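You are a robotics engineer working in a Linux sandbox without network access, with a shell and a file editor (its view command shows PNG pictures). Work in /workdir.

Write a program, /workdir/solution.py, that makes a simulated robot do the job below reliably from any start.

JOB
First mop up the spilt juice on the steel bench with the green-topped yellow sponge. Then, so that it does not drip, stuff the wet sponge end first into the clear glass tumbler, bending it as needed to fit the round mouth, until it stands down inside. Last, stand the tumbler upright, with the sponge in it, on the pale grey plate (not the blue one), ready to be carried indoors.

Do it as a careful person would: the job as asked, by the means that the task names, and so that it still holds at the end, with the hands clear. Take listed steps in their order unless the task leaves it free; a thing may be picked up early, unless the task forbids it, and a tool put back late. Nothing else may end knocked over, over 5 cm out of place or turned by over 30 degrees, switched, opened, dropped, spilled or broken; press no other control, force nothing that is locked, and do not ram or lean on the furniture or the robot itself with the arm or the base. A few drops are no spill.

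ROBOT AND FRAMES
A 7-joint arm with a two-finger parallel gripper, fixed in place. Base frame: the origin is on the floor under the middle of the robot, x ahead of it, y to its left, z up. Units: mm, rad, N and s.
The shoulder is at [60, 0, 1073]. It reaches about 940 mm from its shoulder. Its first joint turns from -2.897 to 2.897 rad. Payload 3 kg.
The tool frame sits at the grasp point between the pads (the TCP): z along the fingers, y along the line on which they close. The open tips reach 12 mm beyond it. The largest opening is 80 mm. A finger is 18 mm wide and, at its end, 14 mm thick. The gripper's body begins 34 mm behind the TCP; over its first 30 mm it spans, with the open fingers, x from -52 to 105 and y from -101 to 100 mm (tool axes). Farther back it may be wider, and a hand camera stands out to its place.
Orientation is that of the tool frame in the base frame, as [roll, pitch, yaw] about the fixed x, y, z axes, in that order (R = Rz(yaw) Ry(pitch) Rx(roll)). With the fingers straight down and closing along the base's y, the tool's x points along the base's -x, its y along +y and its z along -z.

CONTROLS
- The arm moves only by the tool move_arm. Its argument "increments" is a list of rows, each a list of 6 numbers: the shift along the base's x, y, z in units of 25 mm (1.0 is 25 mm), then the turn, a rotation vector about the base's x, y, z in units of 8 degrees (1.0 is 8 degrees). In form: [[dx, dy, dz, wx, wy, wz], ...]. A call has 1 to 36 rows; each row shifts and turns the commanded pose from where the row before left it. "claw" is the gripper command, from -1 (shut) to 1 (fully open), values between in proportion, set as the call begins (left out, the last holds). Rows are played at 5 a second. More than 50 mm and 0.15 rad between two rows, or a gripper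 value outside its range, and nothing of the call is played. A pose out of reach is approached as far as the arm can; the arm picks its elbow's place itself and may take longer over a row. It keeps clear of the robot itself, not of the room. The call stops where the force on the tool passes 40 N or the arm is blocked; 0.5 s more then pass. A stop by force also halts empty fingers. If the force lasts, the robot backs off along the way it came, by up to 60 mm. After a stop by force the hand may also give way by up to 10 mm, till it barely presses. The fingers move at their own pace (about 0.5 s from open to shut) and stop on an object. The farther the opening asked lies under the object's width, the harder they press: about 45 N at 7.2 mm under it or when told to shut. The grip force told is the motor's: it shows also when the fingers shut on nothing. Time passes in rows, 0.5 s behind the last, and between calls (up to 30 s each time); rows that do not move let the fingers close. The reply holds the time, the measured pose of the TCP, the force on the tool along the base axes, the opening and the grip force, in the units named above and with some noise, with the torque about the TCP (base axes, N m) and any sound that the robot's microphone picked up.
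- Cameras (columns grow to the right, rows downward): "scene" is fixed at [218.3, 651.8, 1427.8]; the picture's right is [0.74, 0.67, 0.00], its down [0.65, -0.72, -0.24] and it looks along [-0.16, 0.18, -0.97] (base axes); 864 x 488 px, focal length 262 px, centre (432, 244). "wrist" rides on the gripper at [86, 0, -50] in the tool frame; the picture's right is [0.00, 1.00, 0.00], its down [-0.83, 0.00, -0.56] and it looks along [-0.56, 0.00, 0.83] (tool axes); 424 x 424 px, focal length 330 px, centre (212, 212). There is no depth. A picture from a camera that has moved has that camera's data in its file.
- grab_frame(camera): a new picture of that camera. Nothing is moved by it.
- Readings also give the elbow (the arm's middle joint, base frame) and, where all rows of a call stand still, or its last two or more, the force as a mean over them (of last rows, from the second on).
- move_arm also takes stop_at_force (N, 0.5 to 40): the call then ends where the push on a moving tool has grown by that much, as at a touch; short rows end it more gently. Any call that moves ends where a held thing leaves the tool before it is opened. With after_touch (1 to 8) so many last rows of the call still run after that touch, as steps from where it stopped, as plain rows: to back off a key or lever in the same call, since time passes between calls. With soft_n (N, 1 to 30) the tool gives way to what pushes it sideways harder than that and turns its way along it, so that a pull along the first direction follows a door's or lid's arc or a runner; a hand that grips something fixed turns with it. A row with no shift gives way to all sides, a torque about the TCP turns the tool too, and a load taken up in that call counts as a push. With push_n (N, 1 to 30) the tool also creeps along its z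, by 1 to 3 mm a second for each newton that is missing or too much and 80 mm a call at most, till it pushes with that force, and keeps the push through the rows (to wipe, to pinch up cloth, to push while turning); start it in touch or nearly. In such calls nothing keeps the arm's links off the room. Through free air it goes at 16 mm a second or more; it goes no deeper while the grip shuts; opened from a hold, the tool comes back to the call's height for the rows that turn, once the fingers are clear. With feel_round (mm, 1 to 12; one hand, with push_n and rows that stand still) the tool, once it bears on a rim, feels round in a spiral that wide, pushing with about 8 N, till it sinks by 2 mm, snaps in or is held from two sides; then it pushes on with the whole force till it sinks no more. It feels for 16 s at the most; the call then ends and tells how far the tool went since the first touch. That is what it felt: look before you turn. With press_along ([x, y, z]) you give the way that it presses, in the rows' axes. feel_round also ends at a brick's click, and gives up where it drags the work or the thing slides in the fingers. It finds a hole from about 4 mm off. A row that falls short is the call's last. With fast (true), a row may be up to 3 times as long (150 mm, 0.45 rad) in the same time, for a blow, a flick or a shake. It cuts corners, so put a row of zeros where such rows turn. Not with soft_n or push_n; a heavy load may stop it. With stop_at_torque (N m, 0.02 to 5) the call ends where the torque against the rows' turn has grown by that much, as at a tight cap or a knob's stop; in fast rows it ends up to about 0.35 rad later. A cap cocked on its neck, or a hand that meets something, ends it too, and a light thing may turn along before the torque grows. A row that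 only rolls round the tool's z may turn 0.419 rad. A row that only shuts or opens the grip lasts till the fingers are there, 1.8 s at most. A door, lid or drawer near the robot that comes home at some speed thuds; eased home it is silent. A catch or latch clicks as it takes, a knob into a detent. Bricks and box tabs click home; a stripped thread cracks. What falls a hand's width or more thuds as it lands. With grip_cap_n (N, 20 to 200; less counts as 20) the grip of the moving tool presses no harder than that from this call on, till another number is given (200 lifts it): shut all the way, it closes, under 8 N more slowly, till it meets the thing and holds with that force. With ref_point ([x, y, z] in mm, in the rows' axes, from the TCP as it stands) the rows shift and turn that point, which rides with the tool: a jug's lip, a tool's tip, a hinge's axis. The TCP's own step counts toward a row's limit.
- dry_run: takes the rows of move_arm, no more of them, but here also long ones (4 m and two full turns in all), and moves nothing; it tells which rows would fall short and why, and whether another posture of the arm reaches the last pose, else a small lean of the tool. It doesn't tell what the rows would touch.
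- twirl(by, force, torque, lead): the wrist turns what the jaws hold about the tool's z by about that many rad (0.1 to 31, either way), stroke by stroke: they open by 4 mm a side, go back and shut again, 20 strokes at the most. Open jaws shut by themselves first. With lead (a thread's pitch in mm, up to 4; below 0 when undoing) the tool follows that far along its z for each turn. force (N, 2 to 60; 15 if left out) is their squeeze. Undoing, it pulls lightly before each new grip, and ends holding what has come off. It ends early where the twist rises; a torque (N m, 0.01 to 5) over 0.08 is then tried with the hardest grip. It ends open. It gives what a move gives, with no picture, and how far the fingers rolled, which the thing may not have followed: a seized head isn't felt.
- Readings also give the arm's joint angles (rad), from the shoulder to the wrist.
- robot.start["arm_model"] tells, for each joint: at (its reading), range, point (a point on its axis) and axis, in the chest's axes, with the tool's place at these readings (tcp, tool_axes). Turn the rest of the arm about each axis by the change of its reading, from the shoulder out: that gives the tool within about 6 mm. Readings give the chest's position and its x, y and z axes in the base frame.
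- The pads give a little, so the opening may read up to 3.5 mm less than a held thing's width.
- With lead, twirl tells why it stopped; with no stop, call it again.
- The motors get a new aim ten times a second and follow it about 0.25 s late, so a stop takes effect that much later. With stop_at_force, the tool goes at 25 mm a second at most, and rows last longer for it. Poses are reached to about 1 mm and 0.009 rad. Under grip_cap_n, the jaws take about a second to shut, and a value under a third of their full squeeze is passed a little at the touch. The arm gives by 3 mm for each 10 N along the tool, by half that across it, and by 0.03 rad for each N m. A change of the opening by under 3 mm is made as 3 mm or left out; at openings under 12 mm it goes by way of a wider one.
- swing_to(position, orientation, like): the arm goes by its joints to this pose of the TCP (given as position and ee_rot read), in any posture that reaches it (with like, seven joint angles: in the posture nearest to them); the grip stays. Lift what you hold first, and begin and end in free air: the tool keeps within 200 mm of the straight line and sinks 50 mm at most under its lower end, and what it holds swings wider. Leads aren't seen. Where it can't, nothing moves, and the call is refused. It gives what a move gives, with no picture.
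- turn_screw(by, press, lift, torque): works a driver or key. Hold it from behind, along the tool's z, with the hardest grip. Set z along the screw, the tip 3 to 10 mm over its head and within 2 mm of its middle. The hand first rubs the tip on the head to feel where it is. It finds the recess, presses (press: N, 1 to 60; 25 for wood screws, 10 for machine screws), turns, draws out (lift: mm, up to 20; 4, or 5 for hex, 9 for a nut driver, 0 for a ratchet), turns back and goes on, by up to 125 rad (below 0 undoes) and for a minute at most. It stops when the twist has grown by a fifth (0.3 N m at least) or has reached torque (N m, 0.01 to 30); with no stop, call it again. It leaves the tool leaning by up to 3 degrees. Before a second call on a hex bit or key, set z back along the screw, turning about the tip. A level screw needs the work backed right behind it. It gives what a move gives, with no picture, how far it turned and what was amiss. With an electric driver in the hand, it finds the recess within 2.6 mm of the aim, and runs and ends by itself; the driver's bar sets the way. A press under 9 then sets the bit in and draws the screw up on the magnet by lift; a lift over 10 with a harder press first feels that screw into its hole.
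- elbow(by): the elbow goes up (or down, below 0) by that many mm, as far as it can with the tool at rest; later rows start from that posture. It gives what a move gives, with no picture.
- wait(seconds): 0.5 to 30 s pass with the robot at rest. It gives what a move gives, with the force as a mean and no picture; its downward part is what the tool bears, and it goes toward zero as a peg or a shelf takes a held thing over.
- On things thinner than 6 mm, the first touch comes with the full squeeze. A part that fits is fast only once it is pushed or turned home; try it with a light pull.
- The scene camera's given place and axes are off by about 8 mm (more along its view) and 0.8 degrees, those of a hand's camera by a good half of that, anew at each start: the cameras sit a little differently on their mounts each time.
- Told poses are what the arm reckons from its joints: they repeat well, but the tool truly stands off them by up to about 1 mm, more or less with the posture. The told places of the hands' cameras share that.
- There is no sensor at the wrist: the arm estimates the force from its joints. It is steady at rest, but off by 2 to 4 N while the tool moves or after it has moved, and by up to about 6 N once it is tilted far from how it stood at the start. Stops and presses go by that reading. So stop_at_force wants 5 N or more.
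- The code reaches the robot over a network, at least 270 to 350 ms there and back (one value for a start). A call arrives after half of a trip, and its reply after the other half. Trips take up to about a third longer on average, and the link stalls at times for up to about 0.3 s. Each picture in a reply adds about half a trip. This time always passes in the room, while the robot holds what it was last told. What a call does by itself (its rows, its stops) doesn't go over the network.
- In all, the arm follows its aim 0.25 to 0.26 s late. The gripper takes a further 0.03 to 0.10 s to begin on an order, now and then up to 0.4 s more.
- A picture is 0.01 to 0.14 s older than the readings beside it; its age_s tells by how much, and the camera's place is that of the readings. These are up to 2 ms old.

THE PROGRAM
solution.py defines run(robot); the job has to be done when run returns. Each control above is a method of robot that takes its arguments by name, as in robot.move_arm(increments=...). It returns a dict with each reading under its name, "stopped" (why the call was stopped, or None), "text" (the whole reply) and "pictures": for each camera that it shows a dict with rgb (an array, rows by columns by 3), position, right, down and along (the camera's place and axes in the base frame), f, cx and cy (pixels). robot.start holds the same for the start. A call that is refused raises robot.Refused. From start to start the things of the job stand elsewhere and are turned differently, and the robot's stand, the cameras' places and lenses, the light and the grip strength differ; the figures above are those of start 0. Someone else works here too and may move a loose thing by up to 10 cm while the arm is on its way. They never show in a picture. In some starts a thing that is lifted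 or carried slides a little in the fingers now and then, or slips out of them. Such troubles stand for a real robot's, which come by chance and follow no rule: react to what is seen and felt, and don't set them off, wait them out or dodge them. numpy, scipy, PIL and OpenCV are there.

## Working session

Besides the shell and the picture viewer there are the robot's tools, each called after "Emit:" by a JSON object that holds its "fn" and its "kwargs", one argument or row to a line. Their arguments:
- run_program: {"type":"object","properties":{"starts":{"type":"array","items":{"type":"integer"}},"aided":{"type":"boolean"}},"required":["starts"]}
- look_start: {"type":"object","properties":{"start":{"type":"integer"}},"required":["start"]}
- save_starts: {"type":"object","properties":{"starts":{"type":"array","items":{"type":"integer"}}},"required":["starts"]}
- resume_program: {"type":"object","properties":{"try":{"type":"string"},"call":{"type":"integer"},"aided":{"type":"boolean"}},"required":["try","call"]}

Start 0 reads:
clock: 0.0
position: [-89.0, 443.8, 1107.0]
ee_rot: [3.14, -0.003, 3.141]
force: [0.0, 0.0, 0.0]
torque: [0.0, 0.0, 0.0]
opening: 79.9
gripper_force: 0.1
joint angles: [1.335, -0.309, 0.515, 2.265, 0.168, 1.148, 1.761]
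elbow: [14.0, -17.0, 1395.9]
chest position: [0.1, -0.2, 1073.1]
chest axes: [[1.0, 0.0, 0.0], [0.0, 1.0, 0.0], [0.0, 0.0, 1.0]]
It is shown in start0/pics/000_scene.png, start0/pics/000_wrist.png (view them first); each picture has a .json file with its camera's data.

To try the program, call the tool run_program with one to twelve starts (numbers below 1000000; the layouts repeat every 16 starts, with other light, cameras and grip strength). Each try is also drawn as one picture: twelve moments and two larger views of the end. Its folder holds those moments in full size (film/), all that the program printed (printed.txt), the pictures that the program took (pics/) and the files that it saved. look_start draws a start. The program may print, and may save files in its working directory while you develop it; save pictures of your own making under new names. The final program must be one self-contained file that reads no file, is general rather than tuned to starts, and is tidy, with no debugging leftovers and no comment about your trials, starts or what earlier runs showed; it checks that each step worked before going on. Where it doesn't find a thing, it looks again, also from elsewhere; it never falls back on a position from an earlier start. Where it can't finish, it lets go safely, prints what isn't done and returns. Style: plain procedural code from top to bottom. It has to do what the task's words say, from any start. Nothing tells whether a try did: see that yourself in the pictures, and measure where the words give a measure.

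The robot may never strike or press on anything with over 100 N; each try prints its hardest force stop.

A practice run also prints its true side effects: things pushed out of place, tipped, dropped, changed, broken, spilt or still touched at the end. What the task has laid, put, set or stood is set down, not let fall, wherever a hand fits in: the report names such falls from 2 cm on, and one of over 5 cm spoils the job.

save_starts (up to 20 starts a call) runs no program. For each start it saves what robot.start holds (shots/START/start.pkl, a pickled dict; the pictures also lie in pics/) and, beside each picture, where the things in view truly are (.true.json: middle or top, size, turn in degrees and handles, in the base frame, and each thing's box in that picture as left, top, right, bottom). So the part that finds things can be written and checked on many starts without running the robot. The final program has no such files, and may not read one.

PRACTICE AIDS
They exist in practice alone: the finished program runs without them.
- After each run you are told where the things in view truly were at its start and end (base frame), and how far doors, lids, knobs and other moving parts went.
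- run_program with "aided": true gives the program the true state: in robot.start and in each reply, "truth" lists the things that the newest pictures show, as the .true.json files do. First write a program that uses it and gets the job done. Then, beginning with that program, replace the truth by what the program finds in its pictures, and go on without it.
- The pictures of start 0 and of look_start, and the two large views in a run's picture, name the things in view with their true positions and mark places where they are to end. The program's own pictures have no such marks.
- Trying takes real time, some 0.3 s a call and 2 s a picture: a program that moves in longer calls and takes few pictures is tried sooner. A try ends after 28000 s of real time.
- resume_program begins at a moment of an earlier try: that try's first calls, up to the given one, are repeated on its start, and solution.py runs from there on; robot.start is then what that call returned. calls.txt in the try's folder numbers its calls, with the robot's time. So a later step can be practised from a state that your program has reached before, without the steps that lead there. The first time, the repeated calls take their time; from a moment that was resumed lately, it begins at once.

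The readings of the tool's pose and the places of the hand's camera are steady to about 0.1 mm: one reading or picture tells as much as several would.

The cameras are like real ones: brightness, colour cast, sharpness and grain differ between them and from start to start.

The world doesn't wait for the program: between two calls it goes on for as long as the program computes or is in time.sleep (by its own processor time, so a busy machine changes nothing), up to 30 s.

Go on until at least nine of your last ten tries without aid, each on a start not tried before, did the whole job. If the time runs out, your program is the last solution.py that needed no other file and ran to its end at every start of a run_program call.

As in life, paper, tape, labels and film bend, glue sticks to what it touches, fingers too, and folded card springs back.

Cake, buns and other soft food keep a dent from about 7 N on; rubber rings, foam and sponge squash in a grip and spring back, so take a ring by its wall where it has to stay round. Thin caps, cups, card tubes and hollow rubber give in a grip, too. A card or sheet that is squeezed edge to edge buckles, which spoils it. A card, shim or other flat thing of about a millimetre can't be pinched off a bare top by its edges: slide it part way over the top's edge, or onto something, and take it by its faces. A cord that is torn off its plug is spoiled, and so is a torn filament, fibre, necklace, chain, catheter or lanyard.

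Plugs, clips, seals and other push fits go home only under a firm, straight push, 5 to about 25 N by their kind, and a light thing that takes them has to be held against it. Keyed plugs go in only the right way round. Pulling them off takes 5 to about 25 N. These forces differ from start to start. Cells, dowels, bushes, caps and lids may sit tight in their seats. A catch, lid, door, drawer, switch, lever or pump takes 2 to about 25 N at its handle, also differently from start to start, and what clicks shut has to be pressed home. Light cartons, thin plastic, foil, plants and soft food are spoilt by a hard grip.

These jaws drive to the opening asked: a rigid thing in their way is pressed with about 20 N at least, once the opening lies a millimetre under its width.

```bash
cd /workdir; ls -laR . | head -50; cat start0/pics/*.json; nproc; python3 -c "import cv2, scipy, numpy; print(cv2.__version__, scipy.__version__, numpy.__version__)"
```

```text
.:
total 16
drwxr-xr-x  4 agent agent 4096 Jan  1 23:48 .
drwxr-xr-x 22 root  root  4096 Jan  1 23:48 ..
drwxr-xr-x  2 agent agent 4096 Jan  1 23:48 pics
drwxr-xr-x  3 agent agent 4096 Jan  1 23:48 start0

./pics:
total 8
drwxr-xr-x 2 agent agent 4096 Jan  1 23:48 .
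drwxr-xr-x 4 agent agent 4096 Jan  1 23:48 ..

./start0:
total 12
drwxr-xr-x 3 agent agent 4096 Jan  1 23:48 .
drwxr-xr-x 4 agent agent 4096 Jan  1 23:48 ..
drwxr-xr-x 2 agent agent 4096 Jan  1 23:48 pics

./start0/pics:
total 1116
drwxr-xr-x 2 agent agent   4096 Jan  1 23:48 .
drwxr-xr-x 3 agent agent   4096 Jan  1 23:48 ..
-rw-r--r-- 1 agent agent    195 Jan  1  1970 000_scene.json
-rw-r--r-- 1 agent agent 838564 Jan  1  1970 000_scene.png
-rw-r--r-- 1 agent agent    194 Jan  1  1970 000_wrist.json
-rw-r--r-- 1 agent agent 283169 Jan  1  1970 000_wrist.png
{"position": [218.3, 651.8, 1427.8], "right": [0.7443, 0.6678, 0.0], "down": [0.6488, -0.7231, -0.2372], "along": [-0.1584, 0.1765, -0.9715], "f": 261.7, "cx": 432.0, "cy": 244.0, "age_s": 0.132}{"position": [-174.9, 443.9, 1156.5], "right": [0.0002, 1.0, 0.0012], "down": [0.8282, -0.0008, 0.5604], "along": [0.5605, 0.0009, -0.8282], "f": 329.8, "cx": 212.0, "cy": 212.0, "age_s": 0.123}2
4.12.0 1.16.1 2.3.5
```

View /workdir/start0/pics/000_scene.png

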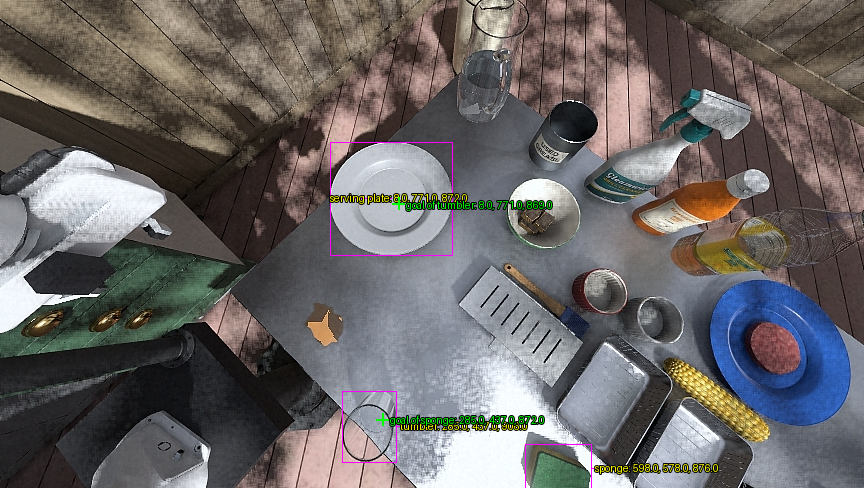

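View /workdir/start0/pics/000_wrist.png

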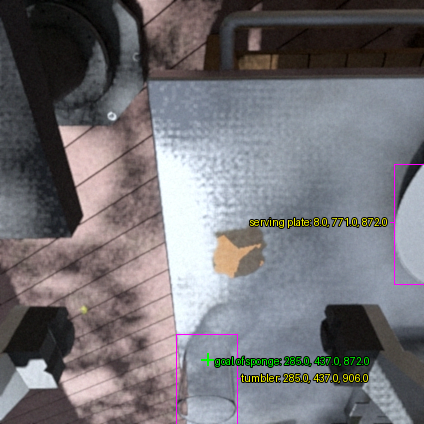

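Emit:
{"fn": "save_starts", "kwargs": {
  "starts": [0,1,2,3,4,5,6,7,8,9,10,11,12,13,14,15]
}}

```text
shots/0: start.pkl, pics/000_scene.true.json, pics/000_wrist.true.json
shots/1: start.pkl, pics/000_scene.true.json, pics/000_wrist.true.json
shots/2: start.pkl, pics/000_scene.true.json, pics/000_wrist.true.json
shots/3: start.pkl, pics/000_scene.true.json, pics/000_wrist.true.json
shots/4: start.pkl, pics/000_scene.true.json, pics/000_wrist.true.json
shots/5: start.pkl, pics/000_scene.true.json, pics/000_wrist.true.json
shots/6: start.pkl, pics/000_scene.true.json, pics/000_wrist.true.json
shots/7: start.pkl, pics/000_scene.true.json, pics/000_wrist.true.json
shots/8: start.pkl, pics/000_scene.true.json, pics/000_wrist.true.json
shots/9: start.pkl, pics/000_scene.true.json, pics/000_wrist.true.json
shots/10: start.pkl, pics/000_scene.true.json, pics/000_wrist.true.json
shots/11: start.pkl, pics/000_scene.true.json, pics/000_wrist.true.json
shots/12: start.pkl, pics/000_scene.true.json, pics/000_wrist.true.json
shots/13: start.pkl, pics/000_scene.true.json, pics/000_wrist.true.json
shots/14: start.pkl, pics/000_scene.true.json, pics/000_wrist.true.json
shots/15: start.pkl, pics/000_scene.true.json, pics/000_wrist.true.json
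```

```bash
cd /workdir; ls -R shots/0; cat shots/0/pics/*.true.json; python3 -c "
import pickle
d=pickle.load(open('shots/0/start.pkl','rb'))
for k,v in d.items():
    if k=='pictures':
        for c,p in v.items(): print(c,{a:(b if a!='rgb' else b.shape) for a,b in p.items()})
    else: print(k,v)
"
```

```text
shots/0:
pics
start.pkl

shots/0/pics:
000_scene.json
000_scene.png
000_scene.true.json
000_wrist.json
000_wrist.png
000_wrist.true.json
{"time_s": 0.0, "things": [{"name": "sponge", "centre": [598.0, 578.0, 876.0], "corners": [[629.0, 622.0, 863.0], [545.0, 590.0, 877.0], [567.0, 534.0, 863.0], [651.0, 566.0, 863.0]], "top_z": 892.0, "box": [525, 444, 591, 488]}, {"name": "glass", "top": [285.0, 437.0, 872.0], "size": [49.0, 49.0], "yaw": -97.0}, {"name": "tumbler", "centre": [285.0, 437.0, 906.0], "size": [80.0, 78.0, 92.0], "yaw": -97.0, "tilt": 0, "foot_top_z": [860.0, 952.0], "box": [342, 391, 396, 462]}, {"name": "serving plate", "centre": [8.0, 771.0, 872.0], "size": [270.0, 266.0, 25.0], "yaw": 78.0, "tilt": 0, "foot_top_z": [860.0, 885.0], "box": [330, 142, 452, 255]}]}{"time_s": 0.0, "things": [{"name": "sponge", "centre": [598.0, 578.0, 876.0], "corners": [[629.0, 622.0, 863.0], [545.0, 590.0, 877.0], [567.0, 534.0, 863.0], [651.0, 566.0, 863.0]], "top_z": 892.0}, {"name": "glass", "top": [285.0, 437.0, 872.0], "size": [49.0, 49.0], "yaw": -97.0}, {"name": "tumbler", "centre": [285.0, 437.0, 906.0], "size": [80.0, 78.0, 92.0], "yaw": -97.0, "tilt": 0, "foot_top_z": [860.0, 952.0], "box": [176, 334, 237, 424]}, {"name": "serving plate", "centre": [8.0, 771.0, 872.0], "size": [270.0, 266.0, 25.0], "yaw": 78.0, "tilt": 0, "foot_top_z": [860.0, 885.0], "box": [394, 164, 424, 284]}]}stopped None
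text clock: 0.0
position: [-89.0, 443.8, 1107.0]
ee_rot: [3.14, -0.003, 3.141]
force: [0.0, 0.0, 0.0]
torque: [0.0, 0.0, 0.0]
opening: 79.9
gripper_force: 0.1
joint angles: [1.335, -0.309, 0.515, 2.265, 0.168, 1.148, 1.761]
elbow: [14.0, -17.0, 1395.9]
chest position: [0.1, -0.2, 1073.1]
chest axes: [[1.0, 0.0, 0.0], [0.0, 1.0, 0.0], [0.0, 0.0, 1.0]]
clock 0.0
position [-89.0, 443.8, 1107.0]
ee_rot [3.14, -0.003, 3.141]
force [0.0, 0.0, 0.0]
torque [0.0, 0.0, 0.0]
opening 79.9
gripper_force 0.1
joint angles [1.335, -0.309, 0.515, 2.265, 0.168, 1.148, 1.761]
elbow [14.0, -17.0, 1395.9]
chest position [0.1, -0.2, 1073.1]
chest axes [[1.0, 0.0, 0.0], [0.0, 1.0, 0.0], [0.0, 0.0, 1.0]]
scene {'position': array([ 218.3,  651.8, 1427.8]), 'right': array([0.7443, 0.6678, 0.    ]), 'down': array([ 0.6488, -0.7231, -0.2372]), 'along': array([-0.1584,  0.1765, -0.9715]), 'f': 261.7, 'cx': 432.0, 'cy': 244.0, 'age_s': 0.132, 'rgb': (488, 864, 3)}
wrist {'position': array([-174.9,  443.9, 1156.5]), 'right': array([2.0e-04, 1.0e+00, 1.2e-03]), 'down': array([ 8.282e-01, -8.000e-04,  5.604e-01]), 'along': array([ 0.5605,  0.0009, -0.8282]), 'f': 329.8, 'cx': 212.0, 'cy': 212.0, 'age_s': 0.123, 'rgb': (424, 424, 3)}
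arm_model {'at': [1.33448, -0.30805, 0.51435, 2.26561, 0.16773, 1.14912, 1.76034], 'range': [[-2.86234, 2.86234], [-1.72788, 1.72788], [-2.86234, 2.86234], [0.10472, 3.03687], [-2.86234, 2.86234], [-0.57596, 3.12414], [-3.64774, 2.07694]], 'point': [[60.0, 0.0, 0.0], [60.0, 0.0, 0.0], [37.6, -93.2, 301.1], [14.1, -17.1, 322.9], [-71.7, 357.3, 240.8], [-71.7, 357.3, 240.8], [-88.7, 443.9, 134.0]], 'axis': [[0.0, 0.0, 1.0], [-0.9722, 0.234, 0.0], [-0.071, -0.2948, 0.9529], [-0.9562, -0.252, -0.1492], [-0.1728, 0.8968, -0.4073], [-0.9822, -0.1878, 0.0034], [-0.0037, 0.0015, -1.0]], 'slides': [False, False, False, False, False, False, False], 'tcp': [-89.0, 444.0, 34.0], 'tool_axes': [[-1.0, 0.0006, 0.0037], [0.0006, 1.0, 0.0015], [-0.0037, 0.0015, -1.0]]}
```

```bash
cd /workdir; python3 -c "
import pickle,json,cv2,numpy as np
for s in range(16):
    d=pickle.load(open(f'shots/{s}/start.pkl','rb'))
    t=json.load(open(f'shots/{s}/pics/000_scene.true.json'))
    c=d['pictures']['scene']
    print(s,d['position'],d['ee_rot'],d['chest position'],c['position'],c['along'],c['f'],c['rgb'].shape,d['pictures']['wrist']['f'],d['joint angles'])
    for th in t['things']: print('    ',th)
for g in range(4):
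    ims=[pickle.load(open(f'shots/{s}/start.pkl','rb'))['pictures']['scene']['rgb'] for s in range(4*g,4*g+4)]
    im=np.vstack([np.hstack(ims[:2]),np.hstack(ims[2:])])
    cv2.imwrite(f'pics/sc{g}.png',im[...,::-1])
ims=[pickle.load(open(f'shots/{s}/start.pkl','rb'))['pictures']['wrist']['rgb'] for s in range(16)]
cv2.imwrite('pics/wr.png',np.vstack([np.hstack(ims[4*i:4*i+4]) for i in range(4)])[...,::-1])
"
```

```text
0 [-89.0, 443.8, 1107.0] [3.14, -0.003, 3.141] [0.1, -0.2, 1073.1] [ 218.3  651.8 1427.8] [-0.1584  0.1765 -0.9715] 261.7 (488, 864, 3) 329.8 [1.335, -0.309, 0.515, 2.265, 0.168, 1.148, 1.761]
     {'name': 'sponge', 'centre': [598.0, 578.0, 876.0], 'corners': [[629.0, 622.0, 863.0], [545.0, 590.0, 877.0], [567.0, 534.0, 863.0], [651.0, 566.0, 863.0]], 'top_z': 892.0, 'box': [525, 444, 591, 488]}
     {'name': 'glass', 'top': [285.0, 437.0, 872.0], 'size': [49.0, 49.0], 'yaw': -97.0}
     {'name': 'tumbler', 'centre': [285.0, 437.0, 906.0], 'size': [80.0, 78.0, 92.0], 'yaw': -97.0, 'tilt': 0, 'foot_top_z': [860.0, 952.0], 'box': [342, 391, 396, 462]}
     {'name': 'serving plate', 'centre': [8.0, 771.0, 872.0], 'size': [270.0, 266.0, 25.0], 'yaw': 78.0, 'tilt': 0, 'foot_top_z': [860.0, 885.0], 'box': [330, 142, 452, 255]}
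1 [361.8, 322.7, 1088.3] [-3.14, 0.0, -3.14] [-0.1, 0.0, 1073.0] [  54.6  498.2 1428.8] [ 0.4423 -0.1649 -0.8816] 304.4 (488, 864, 3) 329.8 [0.815, -0.332, 0.003, 2.381, -0.002, 1.094, 0.817]
     {'name': 'sponge', 'centre': [564.0, 498.0, 876.0], 'corners': [[523.0, 533.0, 863.0], [516.0, 473.0, 877.0], [605.0, 463.0, 889.0], [612.0, 523.0, 863.0]], 'top_z': 892.0, 'box': [332, 156, 367, 199]}
     {'name': 'tumbler', 'centre': [450.0, 626.0, 906.0], 'size': [80.0, 78.0, 92.0], 'yaw': -25.0, 'tilt': 0, 'foot_top_z': [860.0, 952.0], 'box': [265, 196, 321, 252]}
     {'name': 'serving plate', 'centre': [147.0, 737.0, 872.0], 'size': [270.0, 266.0, 25.0], 'yaw': -178.0, 'tilt': 0, 'foot_top_z': [860.0, 885.0], 'box': [167, 323, 348, 488]}
2 [135.5, 352.1, 1087.6] [-3.142, -0.002, 3.142] [-0.1, 0.1, 1073.0] [ 394.6 -642.8 1432.6] [-0.5157  0.6858 -0.5136] 305.6 (488, 864, 3) 329.8 [1.347, -0.602, 0.01, 2.604, 0.007, 1.14, 1.353]
     {'name': 'sponge', 'centre': [543.0, 576.0, 876.0], 'corners': [[517.0, 623.0, 863.0], [509.0, 534.0, 863.0], [569.0, 529.0, 863.0], [577.0, 618.0, 877.0]], 'top_z': 892.0, 'box': [666, 237, 696, 261]}
     {'name': 'glass', 'top': [393.0, 611.0, 872.0], 'size': [49.0, 49.0], 'yaw': 97.0}
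     {'name': 'tumbler', 'centre': [393.0, 611.0, 906.0], 'size': [80.0, 78.0, 92.0], 'yaw': 97.0, 'tilt': 0, 'foot_top_z': [860.0, 952.0], 'box': [621, 209, 653, 240]}
     {'name': 'serving plate', 'centre': [80.0, 700.0, 872.0], 'size': [270.0, 266.0, 25.0], 'yaw': 0.0, 'tilt': 0, 'foot_top_z': [860.0, 885.0], 'box': [526, 190, 590, 215]}
3 [45.6, 439.2, 1087.9] [-3.141, 0.0, 3.142] [-0.0, 0.1, 1073.0] [ 395.6  501.7 1428.7] [-0.4185  0.1602 -0.894 ] 347.1 (488, 864, 3) 329.8 [1.08, -0.384, 0.482, 2.384, 0.195, 1.11, 1.443]
     {'name': 'sponge', 'centre': [314.0, 533.0, 876.0], 'corners': [[296.0, 584.0, 889.0], [260.0, 536.0, 863.0], [332.0, 482.0, 863.0], [368.0, 530.0, 877.0]], 'top_z': 892.0, 'box': [395, 327, 454, 404]}
     {'name': 'glass', 'top': [428.0, 614.0, 872.0], 'size': [49.0, 49.0], 'yaw': 179.0}
     {'name': 'tumbler', 'centre': [428.0, 614.0, 906.0], 'size': [80.0, 78.0, 92.0], 'yaw': 179.0, 'tilt': 0, 'foot_top_z': [860.0, 952.0], 'box': [482, 389, 555, 465]}
     {'name': 'serving plate', 'centre': [77.0, 857.0, 872.0], 'size': [270.0, 266.0, 25.0], 'yaw': 85.0, 'tilt': 0, 'foot_top_z': [860.0, 885.0], 'box': [473, 126, 617, 242]}
4 [407.5, 321.1, 1116.9] [-3.141, 0.0, -3.142] [0.3, 0.0, 1073.0] [ 221.7  645.6 1428.6] [ 0.1608 -0.4231 -0.8917] 261.7 (488, 864, 3) 329.8 [0.714, -0.257, 0.03, 2.232, 0.009, 1.166, 0.74]
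     {'name': 'sponge', 'centre': [423.0, 507.0, 876.0], 'corners': [[440.0, 558.0, 877.0], [369.0, 503.0, 889.0], [406.0, 456.0, 863.0], [477.0, 511.0, 863.0]], 'top_z': 892.0, 'box': [340, 252, 391, 295]}
     {'name': 'glass', 'top': [298.0, 565.0, 872.0], 'size': [49.0, 49.0], 'yaw': 67.0}
     {'name': 'tumbler', 'centre': [298.0, 565.0, 906.0], 'size': [80.0, 78.0, 92.0], 'yaw': 67.0, 'tilt': 0, 'foot_top_z': [860.0, 952.0], 'box': [382, 290, 429, 340]}
     {'name': 'serving plate', 'centre': [60.0, 731.0, 872.0], 'size': [270.0, 266.0, 25.0], 'yaw': 4.0, 'tilt': 0, 'foot_top_z': [860.0, 885.0], 'box': [421, 380, 598, 488]}
5 [70.8, 413.0, 1189.4] [3.138, -0.002, 3.141] [0.0, -0.1, 1072.9] [ 396.1  649.4 1588.3] [-0.3704 -0.058  -0.927 ] 303.6 (488, 864, 3) 329.8 [1.204, -0.487, 0.274, 2.236, 0.131, 1.375, 1.424]
     {'name': 'sponge', 'centre': [556.0, 620.0, 876.0], 'corners': [[555.0, 674.0, 863.0], [506.0, 639.0, 877.0], [557.0, 566.0, 889.0], [606.0, 600.0, 863.0]], 'top_z': 892.0, 'box': [367, 429, 425, 488]}
     {'name': 'glass', 'top': [377.0, 679.0, 872.0], 'size': [49.0, 49.0], 'yaw': 138.0}
     {'name': 'tumbler', 'centre': [377.0, 679.0, 906.0], 'size': [80.0, 78.0, 92.0], 'yaw': 138.0, 'tilt': 0, 'foot_top_z': [860.0, 952.0], 'box': [421, 342, 463, 387]}
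     {'name': 'serving plate', 'centre': [80.0, 800.0, 872.0], 'size': [270.0, 266.0, 25.0], 'yaw': 0.0, 'tilt': 0, 'foot_top_z': [860.0, 885.0], 'box': [452, 197, 563, 299]}
6 [381.7, 245.8, 1187.5] [3.141, 0.0, 3.141] [0.1, -0.0, 1072.9] [  51.5  497.  1588.1] [ 0.1429 -0.2854 -0.9477] 280.8 (488, 864, 3) 329.8 [0.592, -0.49, 0.049, 2.262, 0.024, 1.37, 0.63]
     {'name': 'sponge', 'centre': [492.0, 497.0, 876.0], 'corners': [[522.0, 542.0, 877.0], [462.0, 542.0, 863.0], [462.0, 452.0, 863.0], [522.0, 452.0, 863.0]], 'top_z': 892.0, 'box': [263, 243, 307, 285]}
     {'name': 'glass', 'top': [367.0, 534.0, 872.0], 'size': [49.0, 49.0], 'yaw': 69.0}
     {'name': 'tumbler', 'centre': [367.0, 534.0, 906.0], 'size': [80.0, 78.0, 92.0], 'yaw': 69.0, 'tilt': 0, 'foot_top_z': [860.0, 952.0], 'box': [287, 275, 333, 312]}
     {'name': 'serving plate', 'centre': [-6.0, 745.0, 872.0], 'size': [270.0, 266.0, 25.0], 'yaw': 0.0, 'tilt': 0, 'foot_top_z': [860.0, 885.0], 'box': [343, 396, 472, 488]}
7 [156.4, 530.7, 1139.7] [3.141, 0.0, -3.14] [0.0, -0.0, 1073.1] [ 404.4 -490.7 1596. ] [ 0.4199  0.8875 -0.1899] 349.7 (488, 864, 3) 329.8 [1.388, -0.066, 0.003, 1.969, 0.0, 1.237, 1.389]
     {'name': 'sponge', 'centre': [404.0, 573.0, 876.0], 'corners': [[435.0, 617.0, 889.0], [375.0, 618.0, 863.0], [373.0, 529.0, 863.0], [433.0, 528.0, 877.0]], 'top_z': 892.0, 'box': [273, 396, 297, 428]}
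     {'name': 'glass', 'top': [282.0, 518.0, 872.0], 'size': [49.0, 49.0], 'yaw': -130.0}
     {'name': 'tumbler', 'centre': [282.0, 518.0, 906.0], 'size': [80.0, 78.0, 92.0], 'yaw': -130.0, 'tilt': 0, 'foot_top_z': [860.0, 952.0], 'box': [218, 403, 253, 451]}
     {'name': 'serving plate', 'centre': [45.0, 747.0, 872.0], 'size': [270.0, 266.0, 25.0], 'yaw': -93.0, 'tilt': 0, 'foot_top_z': [860.0, 885.0], 'box': [95, 383, 207, 442]}
     {'name': 'smoker box lid', 'centre': [430.0, 786.0, 908.0], 'handles': [[430.0, 724.0, 908.0]], 'moves': 'turns', 'axis': [-1.0, 0.0, 0.0], 'pivot': [430.0, 841.0, 907.0], 'now': -0.0, 'shut_open': [0.0, 110.0], 'box': [254, 353, 322, 382]}
8 [201.1, 451.6, 1177.2] [-3.14, -0.002, 3.141] [0.1, -0.0, 1072.9] [ 402.5 -641.7 1432.2] [ 0.2367  0.7977 -0.5547] 358.9 (488, 864, 3) 329.8 [1.239, -0.276, 0.026, 2.098, 0.007, 1.323, 1.262]
     {'name': 'sponge', 'centre': [685.0, 610.0, 876.0], 'corners': [[663.0, 659.0, 877.0], [648.0, 571.0, 889.0], [707.0, 561.0, 863.0], [722.0, 649.0, 863.0]], 'top_z': 892.0, 'box': [402, 166, 420, 184]}
     {'name': 'glass', 'top': [355.0, 621.0, 872.0], 'size': [49.0, 49.0], 'yaw': 174.0}
     {'name': 'tumbler', 'centre': [355.0, 621.0, 906.0], 'size': [80.0, 78.0, 92.0], 'yaw': 174.0, 'tilt': 0, 'foot_top_z': [860.0, 952.0], 'box': [307, 160, 332, 192]}
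     {'name': 'serving plate', 'centre': [76.0, 821.0, 872.0], 'size': [270.0, 266.0, 25.0], 'yaw': 169.0, 'tilt': 0, 'foot_top_z': [860.0, 885.0], 'box': [206, 157, 282, 185]}
9 [28.8, 502.4, 1134.0] [-3.141, 0.0, -3.141] [0.1, -0.0, 1073.0] [ 217.   499.2 1587.9] [-0.2788 -0.0841 -0.9567] 291.4 (488, 864, 3) 329.8 [0.873, -0.232, 0.703, 2.1, 0.159, 1.223, 1.508]
     {'name': 'sponge', 'centre': [392.0, 533.0, 876.0], 'corners': [[389.0, 587.0, 877.0], [341.0, 551.0, 863.0], [395.0, 479.0, 863.0], [443.0, 515.0, 863.0]], 'top_z': 892.0, 'box': [402, 395, 451, 444]}
     {'name': 'glass', 'top': [343.0, 665.0, 872.0], 'size': [49.0, 49.0], 'yaw': -148.0}
     {'name': 'tumbler', 'centre': [343.0, 665.0, 906.0], 'size': [80.0, 78.0, 92.0], 'yaw': -148.0, 'tilt': 0, 'foot_top_z': [860.0, 952.0], 'box': [474, 395, 519, 448]}
     {'name': 'serving plate', 'centre': [102.0, 757.0, 872.0], 'size': [270.0, 266.0, 25.0], 'yaw': -91.0, 'tilt': 0, 'foot_top_z': [860.0, 885.0], 'box': [496, 262, 610, 380]}
10 [-140.8, 469.5, 1168.8] [-3.14, 0.0, 3.14] [0.1, -0.2, 1073.0] [ 219.2  647.3 1587.9] [-0.0735 -0.2523 -0.9648] 348.4 (488, 864, 3) 329.8 [1.37, -0.192, 0.559, 1.998, 0.105, 1.309, 1.894]
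     {'name': 'sponge', 'centre': [568.0, 588.0, 876.0], 'corners': [[539.0, 634.0, 863.0], [515.0, 579.0, 863.0], [597.0, 542.0, 889.0], [621.0, 597.0, 863.0]], 'top_z': 892.0, 'box': [220, 345, 282, 387]}
     {'name': 'glass', 'top': [370.0, 604.0, 872.0], 'size': [49.0, 49.0], 'yaw': 165.0}
     {'name': 'tumbler', 'centre': [370.0, 604.0, 906.0], 'size': [80.0, 78.0, 92.0], 'yaw': 165.0, 'tilt': 0, 'foot_top_z': [860.0, 952.0], 'box': [321, 321, 373, 368]}
     {'name': 'serving plate', 'centre': [78.0, 775.0, 872.0], 'size': [270.0, 266.0, 25.0], 'yaw': -91.0, 'tilt': 0, 'foot_top_z': [860.0, 885.0], 'box': [454, 315, 600, 471]}
11 [414.2, 252.7, 1178.3] [-3.142, 0.0, -3.141] [-0.1, -0.0, 1073.1] [ 398.6  649.3 1587.6] [-0.1264 -0.0753 -0.9891] 332.8 (488, 864, 3) 329.8 [0.581, -0.396, 0.033, 2.206, 0.014, 1.33, 0.607]
     {'name': 'sponge', 'centre': [619.0, 624.0, 876.0], 'corners': [[635.0, 676.0, 863.0], [577.0, 658.0, 877.0], [603.0, 572.0, 889.0], [661.0, 590.0, 863.0]], 'top_z': 892.0, 'box': [342, 361, 396, 408]}
     {'name': 'glass', 'top': [462.0, 532.0, 872.0], 'size': [49.0, 49.0], 'yaw': 146.0}
     {'name': 'tumbler', 'centre': [462.0, 532.0, 906.0], 'size': [80.0, 78.0, 92.0], 'yaw': 146.0, 'tilt': 0, 'foot_top_z': [860.0, 952.0], 'box': [345, 271, 390, 314]}
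     {'name': 'serving plate', 'centre': [63.0, 835.0, 872.0], 'size': [270.0, 266.0, 25.0], 'yaw': -169.0, 'tilt': 0, 'foot_top_z': [860.0, 885.0], 'box': [525, 148, 649, 267]}
12 [391.2, 388.8, 1127.9] [3.141, 0.0, 3.139] [-0.2, 0.1, 1072.9] [  53.8  499.2 1428.3] [ 0.3548 -0.0782 -0.9317] 261.7 (488, 864, 3) 329.8 [0.836, -0.148, 0.026, 2.091, 0.003, 1.199, 0.862]
     {'name': 'sponge', 'centre': [405.0, 483.0, 876.0], 'corners': [[403.0, 537.0, 863.0], [356.0, 461.0, 877.0], [407.0, 429.0, 889.0], [454.0, 505.0, 863.0]], 'top_z': 892.0, 'box': [386, 171, 431, 209]}
     {'name': 'tumbler', 'centre': [348.0, 664.0, 906.0], 'size': [80.0, 78.0, 92.0], 'yaw': 173.0, 'tilt': 0, 'foot_top_z': [860.0, 952.0], 'box': [304, 192, 353, 241]}
     {'name': 'serving plate', 'centre': [51.0, 851.0, 872.0], 'size': [270.0, 266.0, 25.0], 'yaw': -178.0, 'tilt': 0, 'foot_top_z': [860.0, 885.0], 'box': [166, 310, 319, 478]}
13 [308.7, 460.7, 1189.6] [3.14, 0.0, -3.141] [-0.1, -0.1, 1073.0] [  50.7  649.2 1587.6] [ 0.0692 -0.0769 -0.9946] 261.7 (488, 864, 3) 329.8 [1.065, -0.124, 0.01, 1.908, 0.002, 1.358, 1.075]
     {'name': 'sponge', 'centre': [451.0, 536.0, 876.0], 'corners': [[495.0, 568.0, 877.0], [405.0, 564.0, 889.0], [407.0, 504.0, 863.0], [497.0, 508.0, 863.0]], 'top_z': 892.0, 'box': [329, 128, 370, 168]}
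     {'name': 'glass', 'top': [283.0, 487.0, 872.0], 'size': [49.0, 49.0], 'yaw': 103.0}
     {'name': 'tumbler', 'centre': [283.0, 487.0, 906.0], 'size': [80.0, 78.0, 92.0], 'yaw': 103.0, 'tilt': 0, 'foot_top_z': [860.0, 952.0], 'box': [387, 148, 418, 188]}
     {'name': 'serving plate', 'centre': [30.0, 750.0, 872.0], 'size': [270.0, 266.0, 25.0], 'yaw': 0.0, 'tilt': 0, 'foot_top_z': [860.0, 885.0], 'box': [357, 255, 459, 359]}
     {'name': 'smoker box lid', 'centre': [380.0, 786.0, 908.0], 'handles': [[380.0, 724.0, 908.0]], 'moves': 'turns', 'axis': [-1.0, 0.0, 0.0], 'pivot': [380.0, 841.0, 907.0], 'now': -0.0, 'shut_open': [0.0, 110.0], 'box': [256, 187, 343, 271]}
14 [329.6, 284.9, 1141.5] [3.141, 0.002, -3.14] [-0.1, 0.0, 1072.9] [ 393.1 -493.2 1434. ] [-0.6587  0.6474 -0.3834] 303.9 (488, 864, 3) 329.8 [0.836, -0.524, -0.019, 2.407, -0.01, 1.258, 0.822]
     {'name': 'sponge', 'centre': [399.0, 517.0, 876.0], 'corners': [[404.0, 571.0, 863.0], [348.0, 501.0, 877.0], [394.0, 463.0, 863.0], [450.0, 533.0, 863.0]], 'top_z': 892.0, 'box': [672, 318, 725, 343]}
     {'name': 'glass', 'top': [360.0, 663.0, 872.0], 'size': [49.0, 49.0], 'yaw': 28.0}
     {'name': 'tumbler', 'centre': [360.0, 663.0, 906.0], 'size': [80.0, 78.0, 92.0], 'yaw': 28.0, 'tilt': 0, 'foot_top_z': [860.0, 952.0], 'box': [674, 276, 715, 314]}
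     {'name': 'serving plate', 'centre': [39.0, 851.0, 872.0], 'size': [270.0, 266.0, 25.0], 'yaw': -7.0, 'tilt': 0, 'foot_top_z': [860.0, 885.0], 'box': [569, 242, 641, 268]}
15 [-13.8, 507.8, 1191.7] [3.141, 0.0, -3.142] [-0.2, -0.2, 1073.0] [  51.2  645.8 1588.5] [ 0.1154 -0.3976 -0.9103] 294.1 (488, 864, 3) 329.8 [0.93, -0.211, 0.712, 1.934, 0.14, 1.372, 1.604]
     {'name': 'sponge', 'centre': [577.0, 598.0, 876.0], 'corners': [[533.0, 629.0, 863.0], [531.0, 569.0, 863.0], [621.0, 567.0, 877.0], [623.0, 627.0, 863.0]], 'top_z': 892.0, 'box': [205, 270, 258, 308]}
     {'name': 'glass', 'top': [327.0, 608.0, 872.0], 'size': [49.0, 49.0], 'yaw': 69.0}
     {'name': 'tumbler', 'centre': [327.0, 608.0, 906.0], 'size': [80.0, 78.0, 92.0], 'yaw': 69.0, 'tilt': 0, 'foot_top_z': [860.0, 952.0], 'box': [293, 298, 341, 339]}
     {'name': 'serving plate', 'centre': [59.0, 815.0, 872.0], 'size': [270.0, 266.0, 25.0], 'yaw': 106.0, 'tilt': 0, 'foot_top_z': [860.0, 885.0], 'box': [333, 390, 473, 488]}
```

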